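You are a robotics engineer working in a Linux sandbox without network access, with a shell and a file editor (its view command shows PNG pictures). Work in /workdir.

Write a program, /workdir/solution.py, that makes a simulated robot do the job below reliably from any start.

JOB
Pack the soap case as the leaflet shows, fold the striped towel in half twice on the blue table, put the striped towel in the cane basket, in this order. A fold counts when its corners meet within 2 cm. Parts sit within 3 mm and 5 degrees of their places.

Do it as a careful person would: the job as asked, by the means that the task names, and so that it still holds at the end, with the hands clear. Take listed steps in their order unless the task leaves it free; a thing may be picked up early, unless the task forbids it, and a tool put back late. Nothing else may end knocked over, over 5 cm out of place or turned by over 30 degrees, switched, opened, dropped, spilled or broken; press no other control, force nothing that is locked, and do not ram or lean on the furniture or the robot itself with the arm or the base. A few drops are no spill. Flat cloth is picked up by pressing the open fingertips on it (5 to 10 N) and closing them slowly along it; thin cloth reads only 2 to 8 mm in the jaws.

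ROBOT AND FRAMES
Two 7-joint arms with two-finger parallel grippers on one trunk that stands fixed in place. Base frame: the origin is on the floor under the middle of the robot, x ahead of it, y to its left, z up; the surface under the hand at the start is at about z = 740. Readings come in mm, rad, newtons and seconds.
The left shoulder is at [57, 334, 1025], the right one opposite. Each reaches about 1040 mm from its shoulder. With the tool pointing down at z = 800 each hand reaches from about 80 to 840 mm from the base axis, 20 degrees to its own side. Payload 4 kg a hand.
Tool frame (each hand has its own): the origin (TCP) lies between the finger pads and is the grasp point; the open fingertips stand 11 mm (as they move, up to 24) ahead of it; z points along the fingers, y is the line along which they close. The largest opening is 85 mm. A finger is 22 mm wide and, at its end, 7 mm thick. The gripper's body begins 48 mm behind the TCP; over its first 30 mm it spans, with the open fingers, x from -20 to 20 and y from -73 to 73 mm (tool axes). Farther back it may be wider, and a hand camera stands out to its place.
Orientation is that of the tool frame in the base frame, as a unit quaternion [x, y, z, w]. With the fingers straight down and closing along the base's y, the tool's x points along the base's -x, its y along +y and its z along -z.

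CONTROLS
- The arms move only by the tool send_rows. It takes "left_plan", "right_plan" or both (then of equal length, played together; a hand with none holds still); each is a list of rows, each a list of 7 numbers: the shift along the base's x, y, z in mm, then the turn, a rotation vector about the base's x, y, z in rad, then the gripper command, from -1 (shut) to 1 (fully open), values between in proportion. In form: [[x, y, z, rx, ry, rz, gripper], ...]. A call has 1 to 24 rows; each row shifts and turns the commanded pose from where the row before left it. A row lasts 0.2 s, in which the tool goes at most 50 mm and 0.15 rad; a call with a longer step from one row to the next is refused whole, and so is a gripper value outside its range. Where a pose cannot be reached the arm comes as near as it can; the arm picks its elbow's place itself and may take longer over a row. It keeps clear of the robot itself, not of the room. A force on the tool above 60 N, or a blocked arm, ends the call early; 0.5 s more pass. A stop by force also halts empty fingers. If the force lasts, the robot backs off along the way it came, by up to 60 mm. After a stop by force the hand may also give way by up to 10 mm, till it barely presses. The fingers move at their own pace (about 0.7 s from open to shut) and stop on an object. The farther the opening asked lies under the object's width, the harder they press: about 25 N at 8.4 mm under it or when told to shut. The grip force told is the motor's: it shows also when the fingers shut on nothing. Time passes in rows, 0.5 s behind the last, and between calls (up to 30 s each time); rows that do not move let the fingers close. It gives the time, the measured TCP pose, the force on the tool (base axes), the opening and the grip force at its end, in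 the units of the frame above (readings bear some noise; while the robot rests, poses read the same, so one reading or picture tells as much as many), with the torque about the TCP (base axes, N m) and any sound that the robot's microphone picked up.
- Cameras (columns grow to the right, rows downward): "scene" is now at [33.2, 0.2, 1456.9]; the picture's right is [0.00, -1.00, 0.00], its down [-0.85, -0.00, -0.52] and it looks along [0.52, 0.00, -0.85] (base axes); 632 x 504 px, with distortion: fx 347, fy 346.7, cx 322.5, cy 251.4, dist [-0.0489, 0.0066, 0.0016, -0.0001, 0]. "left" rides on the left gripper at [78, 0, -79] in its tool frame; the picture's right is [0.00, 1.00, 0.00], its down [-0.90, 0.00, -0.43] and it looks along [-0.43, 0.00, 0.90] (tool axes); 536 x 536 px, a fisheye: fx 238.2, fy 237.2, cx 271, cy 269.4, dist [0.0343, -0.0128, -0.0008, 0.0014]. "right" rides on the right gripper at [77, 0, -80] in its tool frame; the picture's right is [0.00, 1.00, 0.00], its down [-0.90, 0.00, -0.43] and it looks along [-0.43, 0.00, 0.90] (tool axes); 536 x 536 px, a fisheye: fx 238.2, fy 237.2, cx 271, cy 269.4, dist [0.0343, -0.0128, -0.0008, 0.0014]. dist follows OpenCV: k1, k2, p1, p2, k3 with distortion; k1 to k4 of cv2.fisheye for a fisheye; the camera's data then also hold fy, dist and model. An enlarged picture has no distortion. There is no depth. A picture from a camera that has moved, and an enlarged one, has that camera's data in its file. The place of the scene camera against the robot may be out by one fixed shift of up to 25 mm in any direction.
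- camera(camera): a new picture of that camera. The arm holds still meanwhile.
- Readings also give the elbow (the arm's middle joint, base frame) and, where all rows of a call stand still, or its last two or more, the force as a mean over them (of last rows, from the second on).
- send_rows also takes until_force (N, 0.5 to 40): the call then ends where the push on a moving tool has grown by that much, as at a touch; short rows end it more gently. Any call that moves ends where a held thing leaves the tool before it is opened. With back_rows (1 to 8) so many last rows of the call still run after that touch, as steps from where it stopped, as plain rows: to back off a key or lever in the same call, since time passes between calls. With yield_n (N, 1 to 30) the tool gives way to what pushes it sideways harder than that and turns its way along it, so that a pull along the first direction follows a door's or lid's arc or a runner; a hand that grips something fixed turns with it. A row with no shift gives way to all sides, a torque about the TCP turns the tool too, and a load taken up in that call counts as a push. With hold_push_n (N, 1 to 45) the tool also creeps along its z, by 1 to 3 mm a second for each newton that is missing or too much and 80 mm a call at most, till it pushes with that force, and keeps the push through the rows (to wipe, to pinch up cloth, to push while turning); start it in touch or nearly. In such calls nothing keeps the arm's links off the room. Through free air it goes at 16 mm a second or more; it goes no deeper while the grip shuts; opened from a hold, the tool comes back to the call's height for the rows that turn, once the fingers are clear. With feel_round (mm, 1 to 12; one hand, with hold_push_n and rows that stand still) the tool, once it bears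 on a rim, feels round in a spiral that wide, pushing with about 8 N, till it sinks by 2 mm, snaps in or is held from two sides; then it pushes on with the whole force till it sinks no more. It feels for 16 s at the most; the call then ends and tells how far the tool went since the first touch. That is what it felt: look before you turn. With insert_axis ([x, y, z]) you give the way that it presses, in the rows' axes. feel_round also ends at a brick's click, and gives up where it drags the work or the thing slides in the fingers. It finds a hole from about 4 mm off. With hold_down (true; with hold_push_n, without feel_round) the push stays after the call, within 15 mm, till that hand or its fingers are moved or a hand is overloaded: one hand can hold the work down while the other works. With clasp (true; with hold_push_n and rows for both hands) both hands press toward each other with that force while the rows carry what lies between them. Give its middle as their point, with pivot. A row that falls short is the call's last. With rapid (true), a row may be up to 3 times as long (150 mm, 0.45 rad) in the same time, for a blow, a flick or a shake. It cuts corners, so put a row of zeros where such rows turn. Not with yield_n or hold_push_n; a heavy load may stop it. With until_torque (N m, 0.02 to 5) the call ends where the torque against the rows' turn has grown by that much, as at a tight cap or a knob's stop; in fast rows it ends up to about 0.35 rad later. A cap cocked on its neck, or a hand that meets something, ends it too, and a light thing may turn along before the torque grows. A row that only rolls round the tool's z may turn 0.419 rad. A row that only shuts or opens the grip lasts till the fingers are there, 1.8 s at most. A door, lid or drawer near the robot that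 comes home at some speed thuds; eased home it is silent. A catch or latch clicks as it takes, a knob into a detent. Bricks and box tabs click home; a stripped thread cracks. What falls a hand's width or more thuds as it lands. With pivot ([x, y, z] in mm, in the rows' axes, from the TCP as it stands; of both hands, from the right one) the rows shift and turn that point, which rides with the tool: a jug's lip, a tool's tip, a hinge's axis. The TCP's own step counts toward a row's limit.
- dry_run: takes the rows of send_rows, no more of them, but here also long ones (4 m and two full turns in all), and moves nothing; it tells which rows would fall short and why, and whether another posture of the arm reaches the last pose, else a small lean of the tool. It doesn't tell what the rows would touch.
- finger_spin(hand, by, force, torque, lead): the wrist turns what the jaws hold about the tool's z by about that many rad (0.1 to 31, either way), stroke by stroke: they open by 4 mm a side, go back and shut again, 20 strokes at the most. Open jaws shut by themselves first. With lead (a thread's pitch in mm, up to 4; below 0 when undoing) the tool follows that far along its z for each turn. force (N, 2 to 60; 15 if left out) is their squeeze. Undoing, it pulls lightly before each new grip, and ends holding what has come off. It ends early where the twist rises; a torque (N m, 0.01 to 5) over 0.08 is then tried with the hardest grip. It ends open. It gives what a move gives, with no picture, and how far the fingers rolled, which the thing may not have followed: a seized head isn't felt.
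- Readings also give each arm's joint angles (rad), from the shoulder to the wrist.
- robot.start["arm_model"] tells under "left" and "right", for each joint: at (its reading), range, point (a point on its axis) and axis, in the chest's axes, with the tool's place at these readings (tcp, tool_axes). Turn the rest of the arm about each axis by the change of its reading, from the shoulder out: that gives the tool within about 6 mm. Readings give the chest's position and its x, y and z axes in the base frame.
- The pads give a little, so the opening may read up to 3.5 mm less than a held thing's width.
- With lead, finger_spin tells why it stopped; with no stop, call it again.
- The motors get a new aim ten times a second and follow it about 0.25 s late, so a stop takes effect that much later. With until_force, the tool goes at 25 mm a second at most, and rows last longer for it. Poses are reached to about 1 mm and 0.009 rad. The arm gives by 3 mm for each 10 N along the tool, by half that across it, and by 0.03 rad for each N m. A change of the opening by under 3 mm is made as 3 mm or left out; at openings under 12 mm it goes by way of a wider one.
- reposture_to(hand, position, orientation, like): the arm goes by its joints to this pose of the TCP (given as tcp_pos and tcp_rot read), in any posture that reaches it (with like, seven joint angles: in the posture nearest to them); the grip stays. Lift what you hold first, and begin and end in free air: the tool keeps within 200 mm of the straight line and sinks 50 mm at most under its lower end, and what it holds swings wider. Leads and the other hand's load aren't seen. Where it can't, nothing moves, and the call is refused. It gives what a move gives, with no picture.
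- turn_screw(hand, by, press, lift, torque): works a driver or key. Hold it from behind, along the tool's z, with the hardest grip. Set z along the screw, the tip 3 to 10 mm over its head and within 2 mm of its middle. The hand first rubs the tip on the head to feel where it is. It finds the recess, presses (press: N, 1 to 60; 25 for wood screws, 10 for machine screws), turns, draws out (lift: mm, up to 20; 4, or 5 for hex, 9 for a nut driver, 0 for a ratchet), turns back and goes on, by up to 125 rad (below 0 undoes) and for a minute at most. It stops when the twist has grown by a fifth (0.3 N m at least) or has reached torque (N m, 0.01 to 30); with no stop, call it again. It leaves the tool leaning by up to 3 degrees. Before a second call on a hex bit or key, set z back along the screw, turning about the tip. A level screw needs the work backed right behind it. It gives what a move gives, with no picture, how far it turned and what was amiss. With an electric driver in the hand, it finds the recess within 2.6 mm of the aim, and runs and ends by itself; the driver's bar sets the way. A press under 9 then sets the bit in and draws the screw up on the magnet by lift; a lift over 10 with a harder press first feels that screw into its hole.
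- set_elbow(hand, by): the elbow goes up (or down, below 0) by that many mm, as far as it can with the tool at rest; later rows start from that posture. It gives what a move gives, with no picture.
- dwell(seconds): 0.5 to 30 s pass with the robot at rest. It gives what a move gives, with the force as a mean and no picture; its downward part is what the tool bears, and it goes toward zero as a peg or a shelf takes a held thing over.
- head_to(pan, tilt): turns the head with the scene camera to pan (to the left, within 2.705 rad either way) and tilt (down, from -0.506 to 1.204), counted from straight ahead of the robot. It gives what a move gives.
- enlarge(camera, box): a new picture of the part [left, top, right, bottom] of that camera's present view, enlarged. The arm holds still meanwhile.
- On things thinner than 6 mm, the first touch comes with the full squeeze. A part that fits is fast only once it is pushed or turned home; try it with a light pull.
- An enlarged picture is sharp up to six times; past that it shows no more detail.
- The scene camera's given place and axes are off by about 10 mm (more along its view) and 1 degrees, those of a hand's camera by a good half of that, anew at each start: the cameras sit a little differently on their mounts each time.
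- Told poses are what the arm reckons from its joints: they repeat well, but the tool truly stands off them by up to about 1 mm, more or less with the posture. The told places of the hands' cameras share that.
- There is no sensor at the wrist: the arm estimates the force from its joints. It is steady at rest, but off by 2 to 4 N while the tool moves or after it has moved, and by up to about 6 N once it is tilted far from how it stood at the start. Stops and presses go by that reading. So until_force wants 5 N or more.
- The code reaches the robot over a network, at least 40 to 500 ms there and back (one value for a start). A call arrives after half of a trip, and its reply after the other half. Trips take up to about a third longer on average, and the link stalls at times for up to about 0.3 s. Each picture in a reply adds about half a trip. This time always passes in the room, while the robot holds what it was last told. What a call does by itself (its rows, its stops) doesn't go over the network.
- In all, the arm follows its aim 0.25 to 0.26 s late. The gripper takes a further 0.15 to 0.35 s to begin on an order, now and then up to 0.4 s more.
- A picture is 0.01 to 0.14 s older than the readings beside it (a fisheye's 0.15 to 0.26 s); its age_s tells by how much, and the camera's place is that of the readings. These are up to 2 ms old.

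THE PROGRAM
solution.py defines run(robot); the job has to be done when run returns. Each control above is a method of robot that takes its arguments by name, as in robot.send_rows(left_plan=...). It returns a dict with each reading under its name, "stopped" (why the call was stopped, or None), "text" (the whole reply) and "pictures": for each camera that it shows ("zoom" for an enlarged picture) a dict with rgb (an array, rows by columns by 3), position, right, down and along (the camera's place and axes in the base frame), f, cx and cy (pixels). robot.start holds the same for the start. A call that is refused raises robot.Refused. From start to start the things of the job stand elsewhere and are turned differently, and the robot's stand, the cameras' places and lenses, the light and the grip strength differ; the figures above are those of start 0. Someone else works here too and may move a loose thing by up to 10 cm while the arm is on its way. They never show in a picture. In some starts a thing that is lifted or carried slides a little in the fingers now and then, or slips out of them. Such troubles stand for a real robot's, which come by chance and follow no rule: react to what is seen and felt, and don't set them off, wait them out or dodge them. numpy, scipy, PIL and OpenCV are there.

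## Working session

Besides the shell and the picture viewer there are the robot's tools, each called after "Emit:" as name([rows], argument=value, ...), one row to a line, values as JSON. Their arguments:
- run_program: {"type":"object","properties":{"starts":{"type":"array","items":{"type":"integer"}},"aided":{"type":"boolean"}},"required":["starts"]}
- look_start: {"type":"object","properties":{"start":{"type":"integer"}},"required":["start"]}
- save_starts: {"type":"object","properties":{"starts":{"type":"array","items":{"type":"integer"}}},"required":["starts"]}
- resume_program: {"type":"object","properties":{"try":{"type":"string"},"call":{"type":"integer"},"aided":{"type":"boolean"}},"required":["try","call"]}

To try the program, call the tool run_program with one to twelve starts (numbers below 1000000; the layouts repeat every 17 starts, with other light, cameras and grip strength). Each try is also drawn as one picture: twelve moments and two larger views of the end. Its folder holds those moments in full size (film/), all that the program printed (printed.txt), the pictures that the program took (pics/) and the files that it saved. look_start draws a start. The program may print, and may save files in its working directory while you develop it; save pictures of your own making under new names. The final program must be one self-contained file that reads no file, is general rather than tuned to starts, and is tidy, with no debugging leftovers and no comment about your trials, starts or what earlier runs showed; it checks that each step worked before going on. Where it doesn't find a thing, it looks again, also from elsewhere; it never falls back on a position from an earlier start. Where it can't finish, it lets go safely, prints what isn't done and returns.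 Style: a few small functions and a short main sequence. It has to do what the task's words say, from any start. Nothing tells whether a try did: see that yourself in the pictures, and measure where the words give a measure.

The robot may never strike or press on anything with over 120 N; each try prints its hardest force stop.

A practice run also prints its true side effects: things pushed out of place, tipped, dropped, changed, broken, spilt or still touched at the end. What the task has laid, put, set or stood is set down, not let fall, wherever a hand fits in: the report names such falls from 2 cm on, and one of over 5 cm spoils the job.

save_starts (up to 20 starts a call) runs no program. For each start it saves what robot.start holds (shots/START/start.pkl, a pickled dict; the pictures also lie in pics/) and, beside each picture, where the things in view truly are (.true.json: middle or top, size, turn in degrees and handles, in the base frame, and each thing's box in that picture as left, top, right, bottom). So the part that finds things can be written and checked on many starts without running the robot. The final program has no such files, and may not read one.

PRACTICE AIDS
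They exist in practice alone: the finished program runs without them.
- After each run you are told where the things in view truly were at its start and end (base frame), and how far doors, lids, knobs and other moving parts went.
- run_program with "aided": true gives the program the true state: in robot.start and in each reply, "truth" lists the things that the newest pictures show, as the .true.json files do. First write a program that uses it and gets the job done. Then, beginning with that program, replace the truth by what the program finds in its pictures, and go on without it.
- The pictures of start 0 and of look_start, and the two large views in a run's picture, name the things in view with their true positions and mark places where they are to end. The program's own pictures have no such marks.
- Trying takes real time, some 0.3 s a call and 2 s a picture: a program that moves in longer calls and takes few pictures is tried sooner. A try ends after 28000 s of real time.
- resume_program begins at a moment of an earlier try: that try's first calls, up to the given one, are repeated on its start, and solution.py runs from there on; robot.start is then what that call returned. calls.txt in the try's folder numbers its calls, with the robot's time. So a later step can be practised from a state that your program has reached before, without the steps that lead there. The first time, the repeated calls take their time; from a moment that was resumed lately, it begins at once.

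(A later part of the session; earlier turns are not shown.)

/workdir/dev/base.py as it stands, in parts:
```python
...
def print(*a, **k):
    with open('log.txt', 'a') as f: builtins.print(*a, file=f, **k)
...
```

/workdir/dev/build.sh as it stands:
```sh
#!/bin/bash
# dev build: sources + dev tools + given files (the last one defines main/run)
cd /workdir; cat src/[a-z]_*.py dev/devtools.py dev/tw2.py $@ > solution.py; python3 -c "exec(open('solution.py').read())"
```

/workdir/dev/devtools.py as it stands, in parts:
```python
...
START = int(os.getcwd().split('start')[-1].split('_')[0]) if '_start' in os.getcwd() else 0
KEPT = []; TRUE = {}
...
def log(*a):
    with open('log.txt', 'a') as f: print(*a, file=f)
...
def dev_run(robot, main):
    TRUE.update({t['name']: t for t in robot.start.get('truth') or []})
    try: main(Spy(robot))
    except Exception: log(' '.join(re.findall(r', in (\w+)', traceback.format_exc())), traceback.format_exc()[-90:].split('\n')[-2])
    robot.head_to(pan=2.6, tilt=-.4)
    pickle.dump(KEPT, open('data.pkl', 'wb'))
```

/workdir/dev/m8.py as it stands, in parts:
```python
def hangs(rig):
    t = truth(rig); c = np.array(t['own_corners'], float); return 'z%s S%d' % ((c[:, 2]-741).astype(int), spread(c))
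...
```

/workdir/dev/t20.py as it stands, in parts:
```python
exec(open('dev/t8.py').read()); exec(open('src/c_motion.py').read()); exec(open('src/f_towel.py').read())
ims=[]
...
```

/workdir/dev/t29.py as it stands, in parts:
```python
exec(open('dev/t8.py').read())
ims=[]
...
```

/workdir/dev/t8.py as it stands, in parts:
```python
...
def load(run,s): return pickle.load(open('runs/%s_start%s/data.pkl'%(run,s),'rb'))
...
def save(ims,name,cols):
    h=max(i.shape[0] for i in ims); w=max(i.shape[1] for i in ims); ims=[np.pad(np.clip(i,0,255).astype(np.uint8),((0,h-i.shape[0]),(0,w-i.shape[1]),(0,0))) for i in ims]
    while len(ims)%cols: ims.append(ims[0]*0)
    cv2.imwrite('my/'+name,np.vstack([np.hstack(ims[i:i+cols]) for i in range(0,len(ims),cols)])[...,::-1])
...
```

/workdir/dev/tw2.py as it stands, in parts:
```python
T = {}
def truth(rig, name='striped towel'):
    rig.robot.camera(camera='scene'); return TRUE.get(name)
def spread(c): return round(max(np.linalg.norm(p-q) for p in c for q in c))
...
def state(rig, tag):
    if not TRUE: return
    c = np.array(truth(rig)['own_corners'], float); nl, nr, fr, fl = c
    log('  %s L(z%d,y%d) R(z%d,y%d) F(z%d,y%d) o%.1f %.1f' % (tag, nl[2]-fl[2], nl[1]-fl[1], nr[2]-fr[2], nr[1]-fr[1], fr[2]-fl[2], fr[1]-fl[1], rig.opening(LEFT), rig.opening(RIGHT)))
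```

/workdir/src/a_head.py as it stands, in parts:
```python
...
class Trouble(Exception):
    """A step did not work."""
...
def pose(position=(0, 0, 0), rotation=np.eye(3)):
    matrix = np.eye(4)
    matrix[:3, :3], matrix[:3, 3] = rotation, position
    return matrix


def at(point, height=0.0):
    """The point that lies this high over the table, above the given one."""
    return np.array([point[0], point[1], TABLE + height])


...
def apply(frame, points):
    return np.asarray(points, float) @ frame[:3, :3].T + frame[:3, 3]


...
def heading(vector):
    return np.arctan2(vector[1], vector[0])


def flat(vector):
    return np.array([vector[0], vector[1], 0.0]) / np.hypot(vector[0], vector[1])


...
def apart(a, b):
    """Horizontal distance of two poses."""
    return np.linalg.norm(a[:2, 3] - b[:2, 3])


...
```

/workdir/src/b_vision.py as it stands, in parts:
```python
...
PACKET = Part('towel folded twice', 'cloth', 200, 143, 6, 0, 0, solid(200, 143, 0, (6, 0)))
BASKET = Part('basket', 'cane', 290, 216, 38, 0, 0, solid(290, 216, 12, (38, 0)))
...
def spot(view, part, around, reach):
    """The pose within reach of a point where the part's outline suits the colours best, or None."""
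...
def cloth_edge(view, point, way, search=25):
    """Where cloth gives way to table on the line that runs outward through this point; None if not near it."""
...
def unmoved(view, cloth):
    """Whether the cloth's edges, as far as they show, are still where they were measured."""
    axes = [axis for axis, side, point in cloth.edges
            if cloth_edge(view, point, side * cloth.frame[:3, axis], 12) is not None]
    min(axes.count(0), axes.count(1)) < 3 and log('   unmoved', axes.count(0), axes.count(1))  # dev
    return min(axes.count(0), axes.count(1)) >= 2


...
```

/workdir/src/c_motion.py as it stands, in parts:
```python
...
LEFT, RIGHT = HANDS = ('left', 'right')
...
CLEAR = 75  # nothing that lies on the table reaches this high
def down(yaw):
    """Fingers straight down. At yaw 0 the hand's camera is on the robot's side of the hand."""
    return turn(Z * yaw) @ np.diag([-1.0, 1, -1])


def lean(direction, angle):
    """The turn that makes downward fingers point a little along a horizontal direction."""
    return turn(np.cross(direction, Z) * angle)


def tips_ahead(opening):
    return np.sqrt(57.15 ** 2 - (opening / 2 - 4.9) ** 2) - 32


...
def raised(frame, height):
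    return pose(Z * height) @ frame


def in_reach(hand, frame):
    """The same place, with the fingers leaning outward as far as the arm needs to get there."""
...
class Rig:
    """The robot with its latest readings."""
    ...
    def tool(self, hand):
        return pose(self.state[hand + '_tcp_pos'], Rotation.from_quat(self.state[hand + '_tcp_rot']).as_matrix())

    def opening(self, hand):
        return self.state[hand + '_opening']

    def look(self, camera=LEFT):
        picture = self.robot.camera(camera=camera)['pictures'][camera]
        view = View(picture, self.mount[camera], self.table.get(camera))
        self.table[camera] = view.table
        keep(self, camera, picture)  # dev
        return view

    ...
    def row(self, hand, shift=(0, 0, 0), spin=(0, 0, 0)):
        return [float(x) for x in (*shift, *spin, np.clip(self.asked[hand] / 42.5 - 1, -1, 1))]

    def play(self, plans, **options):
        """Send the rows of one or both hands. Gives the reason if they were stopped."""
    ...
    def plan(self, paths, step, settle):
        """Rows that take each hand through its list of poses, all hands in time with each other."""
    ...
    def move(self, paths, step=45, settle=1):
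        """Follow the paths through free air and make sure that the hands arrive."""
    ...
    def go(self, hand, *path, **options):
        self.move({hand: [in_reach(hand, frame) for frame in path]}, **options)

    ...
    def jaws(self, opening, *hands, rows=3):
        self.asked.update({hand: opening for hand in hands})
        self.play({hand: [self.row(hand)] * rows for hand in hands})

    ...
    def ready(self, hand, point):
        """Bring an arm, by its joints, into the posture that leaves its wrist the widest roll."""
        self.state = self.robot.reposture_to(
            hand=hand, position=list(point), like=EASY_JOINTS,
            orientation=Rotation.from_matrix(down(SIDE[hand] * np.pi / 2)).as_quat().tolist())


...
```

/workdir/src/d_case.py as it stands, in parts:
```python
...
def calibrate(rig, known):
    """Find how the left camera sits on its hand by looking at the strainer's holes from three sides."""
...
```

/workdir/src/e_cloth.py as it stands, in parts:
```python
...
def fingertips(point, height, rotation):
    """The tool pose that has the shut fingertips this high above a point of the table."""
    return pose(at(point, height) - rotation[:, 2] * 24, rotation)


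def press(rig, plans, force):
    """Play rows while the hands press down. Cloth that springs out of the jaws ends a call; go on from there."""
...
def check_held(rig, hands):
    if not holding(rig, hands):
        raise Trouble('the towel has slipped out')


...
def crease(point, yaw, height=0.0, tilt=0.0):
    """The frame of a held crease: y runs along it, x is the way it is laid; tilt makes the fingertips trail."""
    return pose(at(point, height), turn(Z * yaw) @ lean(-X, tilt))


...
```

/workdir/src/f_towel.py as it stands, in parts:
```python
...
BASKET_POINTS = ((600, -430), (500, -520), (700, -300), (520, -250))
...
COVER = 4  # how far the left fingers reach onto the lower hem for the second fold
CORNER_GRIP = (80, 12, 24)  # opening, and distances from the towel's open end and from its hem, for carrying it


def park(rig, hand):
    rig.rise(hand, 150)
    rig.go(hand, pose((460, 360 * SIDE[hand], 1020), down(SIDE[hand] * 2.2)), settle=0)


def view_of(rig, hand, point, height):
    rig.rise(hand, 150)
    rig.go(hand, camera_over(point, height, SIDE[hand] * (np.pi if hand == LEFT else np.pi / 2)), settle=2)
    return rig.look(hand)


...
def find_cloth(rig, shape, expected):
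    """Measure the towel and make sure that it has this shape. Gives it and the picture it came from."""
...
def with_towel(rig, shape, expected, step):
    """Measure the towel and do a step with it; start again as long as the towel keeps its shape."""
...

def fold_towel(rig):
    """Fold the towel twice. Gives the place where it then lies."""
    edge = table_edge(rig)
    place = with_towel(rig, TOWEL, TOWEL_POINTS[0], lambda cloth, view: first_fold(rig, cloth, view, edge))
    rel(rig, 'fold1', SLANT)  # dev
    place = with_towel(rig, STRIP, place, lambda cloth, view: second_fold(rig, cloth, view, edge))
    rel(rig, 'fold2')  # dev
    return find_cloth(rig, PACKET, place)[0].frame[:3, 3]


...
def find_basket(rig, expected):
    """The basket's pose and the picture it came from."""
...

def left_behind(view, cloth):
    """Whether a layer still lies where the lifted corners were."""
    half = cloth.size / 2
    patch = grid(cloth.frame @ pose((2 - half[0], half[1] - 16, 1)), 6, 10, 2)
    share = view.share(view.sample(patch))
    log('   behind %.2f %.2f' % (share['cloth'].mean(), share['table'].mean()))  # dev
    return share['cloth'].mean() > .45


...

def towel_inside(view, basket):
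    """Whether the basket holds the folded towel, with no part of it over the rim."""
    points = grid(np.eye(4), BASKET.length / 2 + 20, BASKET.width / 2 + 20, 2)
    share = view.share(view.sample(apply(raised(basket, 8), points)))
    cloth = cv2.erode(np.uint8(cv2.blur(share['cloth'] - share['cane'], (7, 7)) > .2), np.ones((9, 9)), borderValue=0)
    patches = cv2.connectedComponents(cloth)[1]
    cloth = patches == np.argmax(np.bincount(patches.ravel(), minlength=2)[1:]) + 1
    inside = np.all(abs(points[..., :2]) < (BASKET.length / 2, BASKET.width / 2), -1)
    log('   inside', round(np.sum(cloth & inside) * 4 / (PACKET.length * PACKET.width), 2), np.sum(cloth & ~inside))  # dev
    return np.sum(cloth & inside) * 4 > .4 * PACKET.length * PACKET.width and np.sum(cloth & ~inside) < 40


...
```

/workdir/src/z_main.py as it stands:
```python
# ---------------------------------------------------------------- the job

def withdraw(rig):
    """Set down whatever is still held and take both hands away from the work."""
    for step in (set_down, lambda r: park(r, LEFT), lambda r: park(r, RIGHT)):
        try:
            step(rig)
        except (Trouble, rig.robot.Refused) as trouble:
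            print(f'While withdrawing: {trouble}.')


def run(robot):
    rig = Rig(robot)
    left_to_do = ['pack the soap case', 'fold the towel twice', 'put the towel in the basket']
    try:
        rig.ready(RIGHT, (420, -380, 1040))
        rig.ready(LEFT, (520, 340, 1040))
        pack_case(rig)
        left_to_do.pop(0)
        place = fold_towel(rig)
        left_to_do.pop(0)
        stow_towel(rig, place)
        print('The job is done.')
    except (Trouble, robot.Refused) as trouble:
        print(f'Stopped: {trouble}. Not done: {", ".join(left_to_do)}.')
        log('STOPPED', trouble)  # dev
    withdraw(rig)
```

```bash
cd /workdir; cat > dev/m13.py <<'E'
def S(rig, along, tag, z=False):
    t = truth(rig); c = np.array(t['own_corners'], float); d = (c - c.mean(0)) @ along; e = (c - c.mean(0)) @ np.cross(Z, along)
    s = '%s %d(%d,%d,%d/%d,%d,%d)' % (tag, spread(c), *np.round(d[1:] - d[0]), *np.round(e[1:] - e[0]))
    if z: s += ' x%d z%d' % (c[:, 0].mean() - T['edge'], c[:, 2].mean() - 740)
    T.setdefault('L', []).append(s)
def shot(rig, tag): rig.look(RIGHT); KEPT[-1]['tag'] = tag
_edge = table_edge
def table_edge(rig): T['edge'] = _edge(rig); return T['edge']

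def slide_to_edge(rig, cloth, edge):
    OVER = T['over']
    yaw = heading(cloth.frame[:, 0]); S(rig, X, 'f2')
    point = apply(cloth.frame, (OVER + 16 - cloth.size[0] / 2, 0, 0))
    grip = fingertips(point, 0, down(yaw + np.pi))
    rig.asked[LEFT] = 70
    rig.move({LEFT: [raised(grip, CLEAR)]}, settle=2)
    if not unmoved(rig.look(LEFT), cloth): raise Trouble('the towel has moved')
    rig.move({LEFT: [raised(grip, 12)]})
    goal = at((edge + 16, point[1]))
    rows = rig.plan({LEFT: [pose((*goal[:2], rig.tool(LEFT)[2, 3]), down(np.pi))]}, 10, 2)[LEFT]
    press(rig, {LEFT: [rig.row(LEFT)] * 6 + rows}, T.get('F', 6))
    park(rig, LEFT); S(rig, X, 'drag', 1)
    return goal[1] + cloth.size[1] / 2

def take_packet(rig, cloth):
    edge, phi = T['edge'], T['phi']
    y = slide_to_edge(rig, cloth, edge) - T['side']
    R = lean(X, np.pi / 2 - phi) @ down(-np.pi / 2); n = lean(X, -phi) @ Z; n = np.array([np.sin(phi), 0, np.cos(phi)])
    def lower(x, z, o=85): return pose(at((edge + x, y), z) + n * o / 2 - R[:, 2] * tips_ahead(o), R)
    rig.asked[RIGHT] = 85
    back = -T['over'] - 18
    rig.go(RIGHT, pose((edge + 40, y, 920), down(-np.pi / 2)), settle=0)
    rig.move({RIGHT: [lower(back + 20, 60), lower(back, 20), lower(back, -42)]}, step=30); shot(rig, 'before')
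    rig.move({RIGHT: [lower(-8, -44), lower(-12, -22), lower(-6, 2)]}, step=12); shot(rig, 'under'); S(rig, X, 'und', 1)
    rows = []; now = 85
    for o in (75, 65, 55, 45, 35, 25, 15, 0, 0, 0, 0):
        rig.asked[RIGHT] = o; rows.append(rig.row(RIGHT, (lower(0, 0, max(o, 15)) - lower(0, 0, now))[:3, 3])); now = max(o, 15)
    rig.play({RIGHT: rows}); shot(rig, 'shut'); T['L'].append('o%.1f' % rig.opening(RIGHT)); S(rig, X, 'shut')
    check_held(rig, [RIGHT])
    rig.move({RIGHT: [fingertips((edge + x, y), h, lean(X, t) @ down(-np.pi / 2)) for x, h, t in
                      ((5, 45, np.pi / 2 - phi), (45, 115, .5), (100, 175, .2), (115, 260, 0))]}, step=20, settle=2)
    shot(rig, 'hang'); T['L'].append('o%.1f' % rig.opening(RIGHT)); S(rig, X, 'hang')
    check_held(rig, [RIGHT])
    return np.linalg.inv(crease((0, 0), 0)) @ fingertips((0, 0), 0, down(-np.pi / 2))

def lay_in_basket(rig, held, basket):
    yaw = heading(basket[:, 0]); along = basket[:3, 0]; off = 71 - T['side']
    def over(x, y, height, tilt=0):
        return in_reach(RIGHT, crease(apply(basket, (x, y, 0)), yaw, height, -tilt) @ held)
    rig.move({RIGHT: [over(100, off * .4, 260)]}, step=25, settle=3)
    k = T['tilt']
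    rig.move({RIGHT: [over(x, off * s, h, k * t) for x, s, h, t in ((100, .4, 180, 0), (80, .45, 145, .2), (40, .6, 105, .5), (-20, .9, 58, 1), (-58, 1, 22, 1))]}, step=20)
    S(rig, along, 'dn'); shot(rig, 'dn')
    rig.jaws(45, RIGHT, rows=4)
    rig.move({RIGHT: [over(-90, off, 28, k), over(-100, off, 60, k), over(-60, off, 130, 0)]}, step=12)
    S(rig, along, 'END'); t = truth(rig); T['L'].append('x%d z%d' % ((np.mean(t['own_corners'], 0) - basket[:3, 3]) @ along, t['centre'][2] - 745))
    rig.go(RIGHT, fingertips(apply(basket, (0, 40, 0)), 130, down(yaw - np.pi / 2)), settle=2); shot(rig, 'end')
    return basket[:3, 3]

def stow_towel(rig, place):
    basket, _ = find_basket(rig, BASKET_POINTS[0])
    cloth, view = find_cloth(rig, PACKET, place)
    try: lay_in_basket(rig, take_packet(rig, cloth), basket)
    finally: log('RES', *[T[k] for k in ('over', 'phi', 'side', 'tilt')], '|'.join(T['L']))
def main(robot):
    rig = Rig(robot); V = START//17 % 12; T.update(variant(V))
    rig.ready(RIGHT, (420, -380, 1040)); rig.ready(LEFT, (520, 340, 1040))
    calibrate(rig, {}); stow_towel(rig, fold_towel(rig))
def run(robot): dev_run(robot, main)
E
cat > dev/v.py <<'E'
def variant(V): return dict(over=(36,46)[V%2], phi=.65, side=(32,55)[V//2%2], tilt=(.4,0)[V//4%2])
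E
dev/build.sh dev/m13.py dev/v.py; python3 -c "print([5100+V*17+l for V,l in ((1,1),(2,6),(4,3),(7,11))])"
```

```text
[5118, 5140, 5171, 5230]
```

Emit:
run_program(starts=[5118,5140,5171,5230], aided=true)

```text
start 5118: the program ran to its end; ended at 203 s after 88 calls; force stops 0; side effects: none; picture: runs/065_start5118/film.png
truly, at the start (base frame, mm): copper soap case middle [564.0, 272.0, 756.0], turned -94.0 degrees; soap strainer middle [435.0, 306.0, 761.0], turned -103.0 degrees; laurel soap middle [773.0, 286.0, 757.0], turned 14.0 degrees; rose soap middle [566.0, 430.0, 757.0], turned -101.0 degrees; pumice stone middle [734.0, 439.0, 757.0], turned 49.0 degrees; henna pot middle [675.0, 502.0, 757.0], turned -1.0 degrees; copper case lid middle [678.0, 273.0, 769.0], turned -85.0 degrees; striped towel middle [596.0, -67.0, 741.0], its own corners [[427.0, 121.0, 741.0], [480.0, -277.0, 741.0], [756.0, -250.0, 741.0], [703.0, 147.0, 741.0]], 100% lying open; blue table top [700.0, -20.0, 740.0], turned -90.0 degrees; hamam basket top [542.0, -418.0, 745.0], turned -85.0 degrees
truly, at the end (base frame, mm): copper soap case middle [564.0, 272.0, 756.0], turned -94.0 degrees; soap strainer middle [435.0, 306.0, 761.0], turned -103.0 degrees; copper case lid middle [678.0, 273.0, 769.0], turned -85.0 degrees; striped towel middle [541.0, -417.0, 752.0], its own corners [[428.0, -377.0, 746.0], [438.0, -383.0, 751.0], [434.0, -376.0, 749.0], [433.0, -386.0, 748.0]], 26% lying open; blue table top [700.0, -20.0, 740.0], turned -90.0 degrees; hamam basket top [542.0, -418.0, 745.0], turned -85.0 degrees; cane basket middle [542.0, -418.0, 760.0], turned -85.0 degrees

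start 5140: the program ran to its end; ended at 186 s after 83 calls; force stops 0; side effects: none; picture: runs/065_start5140/film.png
truly, at the start (base frame, mm): copper soap case middle [564.0, 241.0, 756.0], turned -85.0 degrees; soap strainer middle [410.0, 264.0, 761.0], turned -81.0 degrees; laurel soap middle [719.0, 509.0, 757.0], turned 87.0 degrees; rose soap middle [678.0, 423.0, 757.0], turned 146.0 degrees; pumice stone middle [522.0, 395.0, 757.0], turned 14.0 degrees; henna pot middle [439.0, 457.0, 757.0], turned 161.0 degrees; copper case lid middle [727.0, 264.0, 769.0], turned -77.0 degrees; striped towel middle [563.0, -69.0, 741.0], its own corners [[407.0, 130.0, 741.0], [433.0, -270.0, 741.0], [710.0, -263.0, 741.0], [685.0, 137.0, 741.0]], 100% lying open; blue table top [700.0, -20.0, 740.0], turned -90.0 degrees; hamam basket top [618.0, -430.0, 745.0], turned -64.0 degrees; cane basket middle [618.0, -430.0, 760.0], turned -64.0 degrees
truly, at the end (base frame, mm): copper soap case middle [564.0, 241.0, 756.0], turned -85.0 degrees; soap strainer middle [410.0, 264.0, 761.0], turned -81.0 degrees; striped towel middle [633.0, -425.0, 749.0], its own corners [[518.0, -408.0, 746.0], [524.0, -403.0, 751.0], [521.0, -396.0, 749.0], [522.0, -411.0, 748.0]], 27% lying open; hamam basket top [617.0, -430.0, 745.0], turned -64.0 degrees; cane basket middle [617.0, -430.0, 760.0], turned -64.0 degrees

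start 5171: the program ran to its end; ended at 175 s after 90 calls; force stops 0; side effects: none; picture: runs/065_start5171/film.png
truly, at the start (base frame, mm): copper soap case middle [598.0, 331.0, 756.0], turned -93.0 degrees; soap strainer middle [463.0, 303.0, 761.0], turned 115.0 degrees; laurel soap middle [531.0, 466.0, 757.0], turned -72.0 degrees; rose soap middle [513.0, 555.0, 757.0], turned -40.0 degrees; pumice stone middle [610.0, 552.0, 757.0], turned 90.0 degrees; henna pot middle [443.0, 484.0, 757.0], turned 111.0 degrees; copper case lid middle [746.0, 337.0, 769.0], turned -100.0 degrees; striped towel middle [653.0, -6.0, 741.0], its own corners [[502.0, 197.0, 741.0], [518.0, -204.0, 741.0], [796.0, -203.0, 741.0], [779.0, 198.0, 741.0]], 100% lying open; blue table top [750.0, 30.0, 740.0], turned -90.0 degrees; hamam basket top [573.0, -345.0, 745.0], turned -84.0 degrees
truly, at the end (base frame, mm): copper soap case middle [598.0, 331.0, 756.0], turned -93.0 degrees; soap strainer middle [463.0, 303.0, 761.0], turned 115.0 degrees; henna pot middle [443.0, 484.0, 757.0], turned 111.0 degrees; striped towel middle [575.0, -347.0, 752.0], its own corners [[468.0, -297.0, 746.0], [478.0, -300.0, 750.0], [471.0, -296.0, 748.0], [471.0, -304.0, 748.0]], 25% lying open; hamam basket top [573.0, -345.0, 745.0], turned -84.0 degrees; cane basket middle [573.0, -345.0, 760.0], turned -84.0 degrees

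start 5230: the program ran to its end; ended at 190 s after 86 calls; force stops 0; side effects: none; picture: runs/065_start5230/film.png
truly, at the start (base frame, mm): copper soap case middle [589.0, 248.0, 756.0], turned -75.0 degrees; soap strainer middle [430.0, 254.0, 761.0], turned -122.0 degrees; laurel soap middle [397.0, 443.0, 757.0], turned -2.0 degrees; rose soap middle [580.0, 443.0, 757.0], turned -36.0 degrees; pumice stone middle [678.0, 500.0, 757.0], turned -173.0 degrees; henna pot middle [515.0, 385.0, 757.0], turned -86.0 degrees; copper case lid middle [729.0, 295.0, 769.0], turned 95.0 degrees; striped towel middle [579.0, -69.0, 741.0], its own corners [[418.0, 126.0, 741.0], [455.0, -274.0, 741.0], [731.0, -259.0, 741.0], [693.0, 139.0, 741.0]], 100% lying open; blue table top [700.0, -20.0, 740.0], turned -90.0 degrees; hamam basket top [614.0, -440.0, 745.0], turned -117.0 degrees
truly, at the end (base frame, mm): copper soap case middle [589.0, 248.0, 756.0], turned -75.0 degrees; soap strainer middle [430.0, 254.0, 761.0], turned -122.0 degrees; laurel soap middle [397.0, 443.0, 757.0], turned -2.0 degrees; striped towel middle [641.0, -460.0, 755.0], its own corners [[752.0, -431.0, 759.0], [595.0, -354.0, 749.0], [600.0, -348.0, 747.0], [590.0, -359.0, 746.0]], 27% lying open; blue table top [700.0, -20.0, 740.0], turned -90.0 degrees; hamam basket top [623.0, -445.0, 745.0], turned -120.0 degrees; cane basket middle [623.0, -445.0, 760.0], turned -120.0 degrees
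```

```bash
cd /workdir; grep -h "RES\|dev_run\|WHY\|stop" runs/065_start*/log.txt | cut -c1-330
cat > dev/t30.py <<'E'
exec(open('dev/t8.py').read())
ims=[]; tags=sys.argv[2].split(',')
for s in sys.argv[3:]:
    D=load(sys.argv[1],s)
    for t in tags:
        K=[k for k in D if k['tag']==t]
        im=cv2.resize(K[-1]['pic']['rgb'][100:480,80:460],(240,240),interpolation=cv2.INTER_AREA) if K else np.zeros((240,240,3),np.uint8)
        cv2.putText(im,s+t,(5,15),0,.5,(255,255,0),1); ims.append(im)
save(ims,'a1.png',len(tags) if len(tags)>2 else 6)
E
python3 dev/t30.py 065 before,under,shut,hang,dn,end 5118 5140 5171 5230
```

```text
RES 46 0.65 32 0.4 f2 10(1,1,0/-9,0,-9)|drag 14(-2,-2,0/-9,0,-9) x-38 z-16|und 12(3,1,0/-8,0,-9) x-36 z29|o4.3|shut 10(-1,-1,-1/-9,0,-9)|o4.0|hang 9(3,2,1/-8,0,-9)|dn 9(2,1,1/-8,0,-9)|END 13(9,6,4/-7,0,-9)|x-105 z7
RES 36 0.65 55 0.4 f2 12(1,3,1/-4,5,-7)|drag 17(3,5,2/5,12,-5) x-16 z3|und 17(4,5,2/4,11,-6) x-16 z5|o4.0|shut 17(6,6,4/3,11,-6)|o4.0|hang 18(18,16,6/1,9,-6)|dn 18(15,14,8/2,9,-6)|END 15(8,8,2/2,10,-4)|x-76 z4
RES 36 0.65 32 0 f2 10(0,0,0/-5,2,-8)|drag 10(1,0,1/-4,3,-7) x-29 z-5|und 10(0,-2,-1/-5,2,-8) x-25 z21|o4.5|shut 11(-1,-2,-1/-4,3,-8)|o3.9|hang 10(3,2,1/-5,2,-8)|dn 11(4,2,1/-4,3,-8)|END 11(10,3,2/-4,1,-7)|x-94 z7
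RES 46 0.65 55 0 f2 16(-1,1,1/3,14,-2)|drag 15(-7,-1,-1/4,13,-2) x-10 z3|und 14(-6,-1,0/3,12,-2) x-9 z3|o3.2|shut 17(-3,2,1/2,11,-6)|o2.9|hang 216(-34,-35,-46/-3,6,-10)|dn 173(-166,-167,-172/-12,-2,-18)|END 178(-174,-173,-176/-12,-4,-19)|x-25 z10
```

View /workdir/my/a1.png

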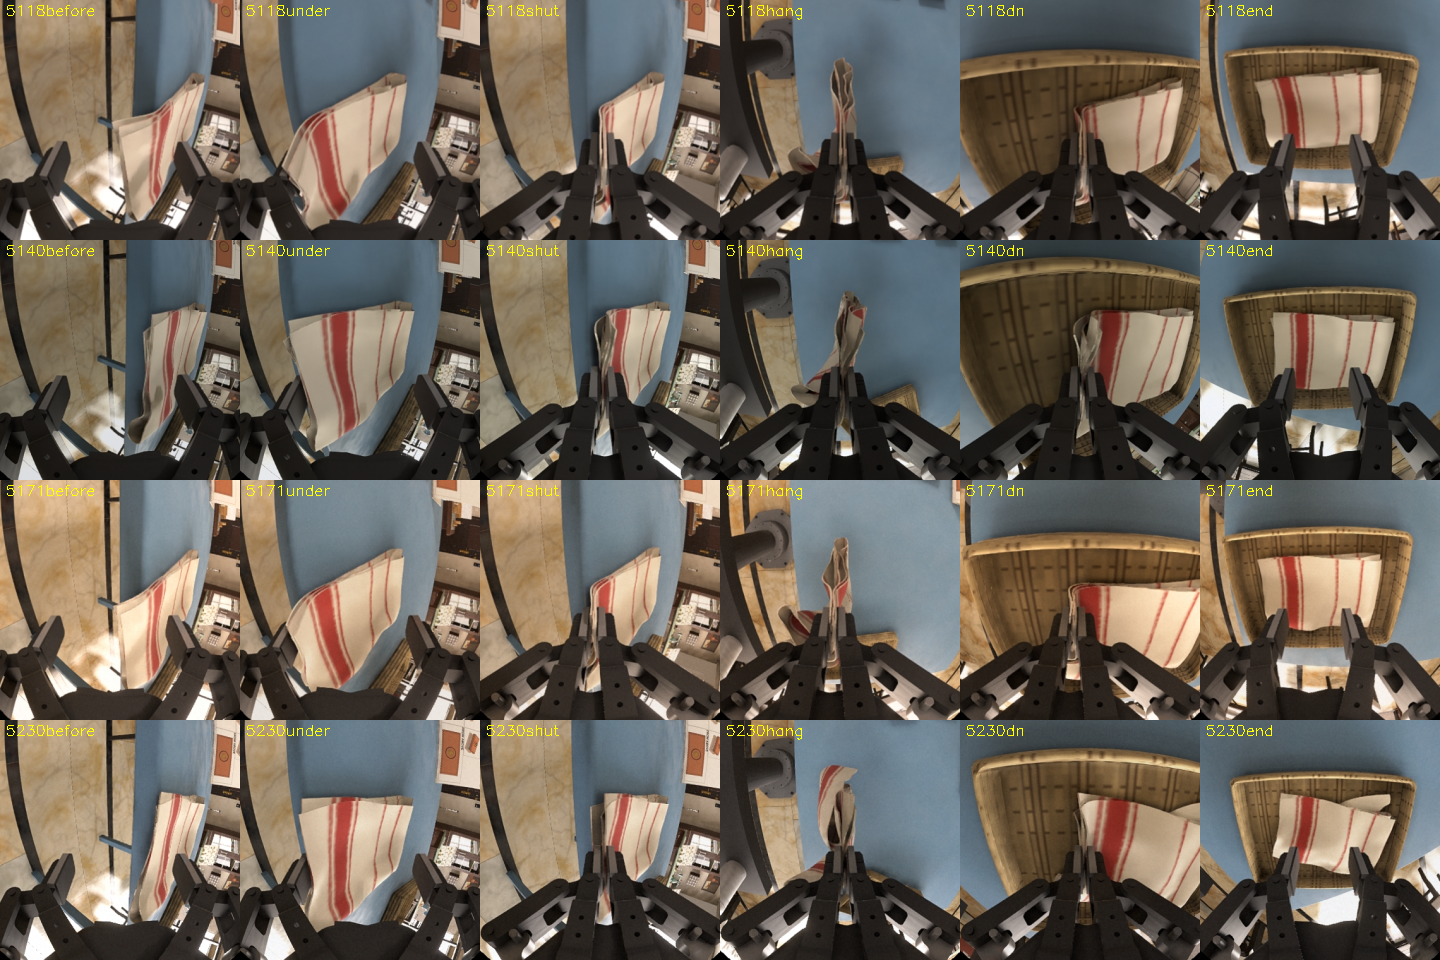

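```bash
cd /workdir; cp src/f_towel.py dev/f_towel_ridge.py; cp src/e_cloth.py dev/e_cloth_ridge.py
python3 - <<'E'
s=open('src/f_towel.py').read()
a=s.index('def left_behind'); b=s.index('def towel_inside')
new='''def slide(rig, point, shift):
    """Press on the towel at this point with the left fingers and push it along the table."""
    grip, count = fingertips(point, 0, down(np.pi)), int(np.linalg.norm(shift) / 10) + 1
    rig.asked[LEFT] = 20
    rig.move({LEFT: [raised(grip, CLEAR), raised(grip, 14)]})
    press(rig, {LEFT: [rig.row(LEFT)] * 6 + [rig.row(LEFT, shift / count)] * count + [rig.row(LEFT)] * 2}, DRAG)


def open_end(rig, cloth, middle):
    """The point of the folded towel's open end that is to be gripped. That end may hang over the table's edge, so
    it is reckoned from the closed end and the hem."""
    view = view_of(rig, LEFT, middle + X * 35, 260)
    near, far = (cloth_edge(view, at(middle + X * x + Y * cloth.size[1] / 2, 5), Y, 30) for x in (-25, 60))
    if near is not None and far is not None:
        along = flat(far - near)
        end = cloth_edge(view, far + along * (cloth.size[0] / 2 - 60) - np.cross(Z, along) * SIDE_IN, along, 35)
        if end is not None:
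            log('   turned %.2f' % heading(along))  # dev
            return end - along * cloth.size[0]
    raise Trouble('the towel has moved')


def push_out(rig, cloth, edge):
    """Slide the folded towel till its open end stands out over the table's edge. Gives the y at which to grip it."""
    lead = cloth.size[0] / 2 - OVERHANG - 20
    point = apply(cloth.frame, (-lead, LEAD_Y, 0))
    goal = at((edge + 20, np.clip(point[1], -70, 60)))
    for _ in range(3):
        slide(rig, point, goal - point)
        end = open_end(rig, cloth, goal + X * lead - Y * LEAD_Y)
        log('   overhang %.0f' % (edge - end[0]))  # dev
        if edge - end[0] > OVERHANG - 10:
            return end[1]
        point = at((end[0] + OVERHANG + 20, end[1] + SIDE_IN - cloth.size[1] / 2 + 15))
        goal = at((edge + 20, point[1]))
    raise Trouble('the towel does not slide')


def take_packet(rig, edge, y):
    """Bring one finger under the end that stands out, shut the jaws on its faces and lift till the towel hangs."""
    def pitched(pitch):
        return lean(X, np.pi / 2 - pitch) @ down(-np.pi / 2)

    def lower_tip(x, height, opening=85):
        return pose(at((edge + x, y), height), pitched(PITCH)) @ pose((0, opening / 2, -tips_ahead(opening)))

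    rig.asked[RIGHT] = 85
    rig.go(RIGHT, pose(at((edge + 40, y), 180), down(-np.pi / 2)), settle=0)
    rig.move({RIGHT: [lower_tip(x - OVERHANG, height) for x, height in ((0, 60), (-20, 20), (-20, -42))]}, step=30, settle=0)
    rig.move({RIGHT: [lower_tip(-8, -44), lower_tip(-12, -22), lower_tip(-6, 2)]}, step=12)
    shot(rig, 'under')  # dev
    rows = []
    for opening in range(75, 10, -10):
        rig.asked[RIGHT] = opening
        rows.append(rig.row(RIGHT, (lower_tip(0, 0, opening) - lower_tip(0, 0, opening + 10))[:3, 3]))
    rig.play({RIGHT: rows})
    rig.jaws(0, RIGHT, rows=4)
    S(rig, X, 'shut')  # dev
    check_held(rig, [RIGHT])
    rig.move({RIGHT: [fingertips((edge + x, y), height, pitched(pitch)) for x, height, pitch
                      in ((5, 45, PITCH), (45, 115, 1.1), (100, 175, 1.4), (115, 260, np.pi / 2))]}, step=20, settle=2)
    S(rig, X, 'hang')  # dev
    check_held(rig, [RIGHT])


def lay_in_basket(rig, basket):
    """Lower the hanging towel into the basket's far end, lay it toward the near one and draw the fingers off it."""
    def over(x, y, height, tilt=0.0):
        rotation = lean(basket[:3, 0], tilt * TILT) @ down(heading(basket[:, 0]) - np.pi / 2)
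        return in_reach(RIGHT, fingertips(apply(basket, (x, y, 0)), height, rotation))

    for _ in range(3):
        rig.move({RIGHT: [over(105, 16, 260)]}, step=25, settle=3)
        seen_at = spot(rig.look(RIGHT), BASKET, basket[:3, 3], 130)
        spot.score < .9 and log('   basket again', round(spot.score, 2), None if seen_at is None else (seen_at - basket)[:2, 3].round())  # dev
        if seen_at is None or apart(seen_at, basket) < 20:
            break
        basket = seen_at
    check_held(rig, [RIGHT])
    rig.move({RIGHT: [over(*step) for step in ((105, 16, 180), (85, 18, 145, .2), (45, 23, 105, .5), (-15, 35, 58, 1),
                                               (-52, 38, 22, 1))]}, step=20)
    S(rig, basket[:3, 0], 'dn')  # dev
    rig.jaws(RELEASE[0], RIGHT, rows=4)
    rig.move({RIGHT: [over(*step) for step in RELEASE[1:]]}, step=12)
    S(rig, basket[:3, 0], 'END', basket)  # dev
    return basket


'''
s=s[:a]+new+s[b:]
s=s.replace("CORNER_GRIP = (80, 12, 24)  # opening, and distances from the towel's open end and from its hem, for carrying it\n",
"""OVERHANG = 44  # how far the folded towel stands out over the table's edge when it is taken
SIDE_IN = 32  # how far from its hem it is taken
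PITCH = .65  # of the fingers that take it, below level
DRAG, LEAD_Y, TILT = 6, 5, .4
RELEASE = (45, (-84, 38, 28, 1), (-94, 38, 60, 1), (-55, 38, 130))
""")
a=s.index('def stow_towel')
s=s[:a]+'''def stow_towel(rig, place, edge):
    """Put the folded towel, which lies at this place, in the basket."""
    def carry_over(cloth, view):
        S(rig, X, 'f2')  # dev
        y = push_out(rig, cloth, edge)
        park(rig, LEFT)
        S(rig, X, 'drag', None, edge)  # dev
        take_packet(rig, edge, y)
        return lay_in_basket(rig, basket)

    basket, _ = find_basket(rig, BASKET_POINTS[0])
    basket = with_towel(rig, PACKET, place, carry_over)
    if not towel_inside(view_of(rig, RIGHT, basket[:3, 3], 300), basket):
        raise Trouble('the towel does not lie wholly in the basket')
'''
s=s.replace('''def fold_towel(rig):
    """Fold the towel twice. Gives the place where it then lies."""
    edge = table_edge(rig)
''','''def fold_towel(rig, edge):
    """Fold the towel twice, near this edge of the table. Gives the place where it then lies."""
''')
open('src/f_towel.py','w').write(s)
s=open('src/z_main.py').read()
s=s.replace("        place = fold_towel(rig)\n","        edge = table_edge(rig)\n        place = fold_towel(rig, edge)\n").replace("stow_towel(rig, place)","stow_towel(rig, place, edge)")
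open('src/z_main.py','w').write(s)
E
cat >> dev/tw2.py <<'E'
def S(rig, along, tag, basket=None, edge=None):
    if not TRUE: return
    t = truth(rig); c = np.array(t['own_corners'], float); d = (c - c.mean(0)) @ along; e = (c - c.mean(0)) @ np.cross(Z, along)
    s = '%s %d' % (tag, spread(c))
    if tag in ('f2', 'drag', 'hang', 'END'): s += '(%d,%d,%d/%d,%d,%d)' % (*np.round(d[1:] - d[0]), *np.round(e[1:] - e[0]))
    if edge: s += ' x%d z%d' % (c[:, 0].mean() - edge, c[:, 2].mean() - 740)
    if basket is not None: s += ' x%d z%d' % ((c.mean(0) - basket[:3, 3]) @ along, t['centre'][2] - 745)
    if tag in ('shut', 'hang'): s += ' o%.1f' % rig.opening(RIGHT) + (' F%d' % rig.state['right_grip_force'] if tag == 'hang' else '')
    T.setdefault('L', []).append(s)
    if tag == 'END': log('RES', T.get('v', ''), '|'.join(T.pop('L')))
def shot(rig, tag): rig.look(RIGHT); KEPT[-1]['tag'] = tag
E
cat > dev/m14.py <<'E'
def main(robot):
    rig = Rig(robot); V = START//17 % 12; v = variant(V); globals().update(v); T['v'] = V
    rig.ready(RIGHT, (420, -380, 1040)); rig.ready(LEFT, (520, 340, 1040))
    calibrate(rig, {}); edge = table_edge(rig)
    try: stow_towel(rig, fold_towel(rig, edge), edge)
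    finally: 'L' in T and log('RES', V, '|'.join(T['L']))
def run(robot): dev_run(robot, main)
E
cat > dev/v.py <<'E'
REL = [(45, (-84, 38, 28, 1), (-94, 38, 60, 1), (-55, 38, 130)), (45, (-70, 38, 45, 1), (-85, 38, 75, 1), (-55, 38, 130)), (70, (-75, 38, 32, 1), (-80, 38, 70, 1), (-55, 38, 130))]
def variant(V): return dict(RELEASE=REL[V%3], TILT=(.4,.65)[V//3%2], DRAG=(6,9)[V//6%2])
E
dev/build.sh dev/m14.py dev/v.py; python3 -c "print([5304+V*17+l for V,l in enumerate((6,11,0,2,4,5,7,8,9,10,12,13))])"
```

```text
[5310, 5332, 5338, 5357, 5376, 5394, 5413, 5431, 5449, 5467, 5486, 5504]
```

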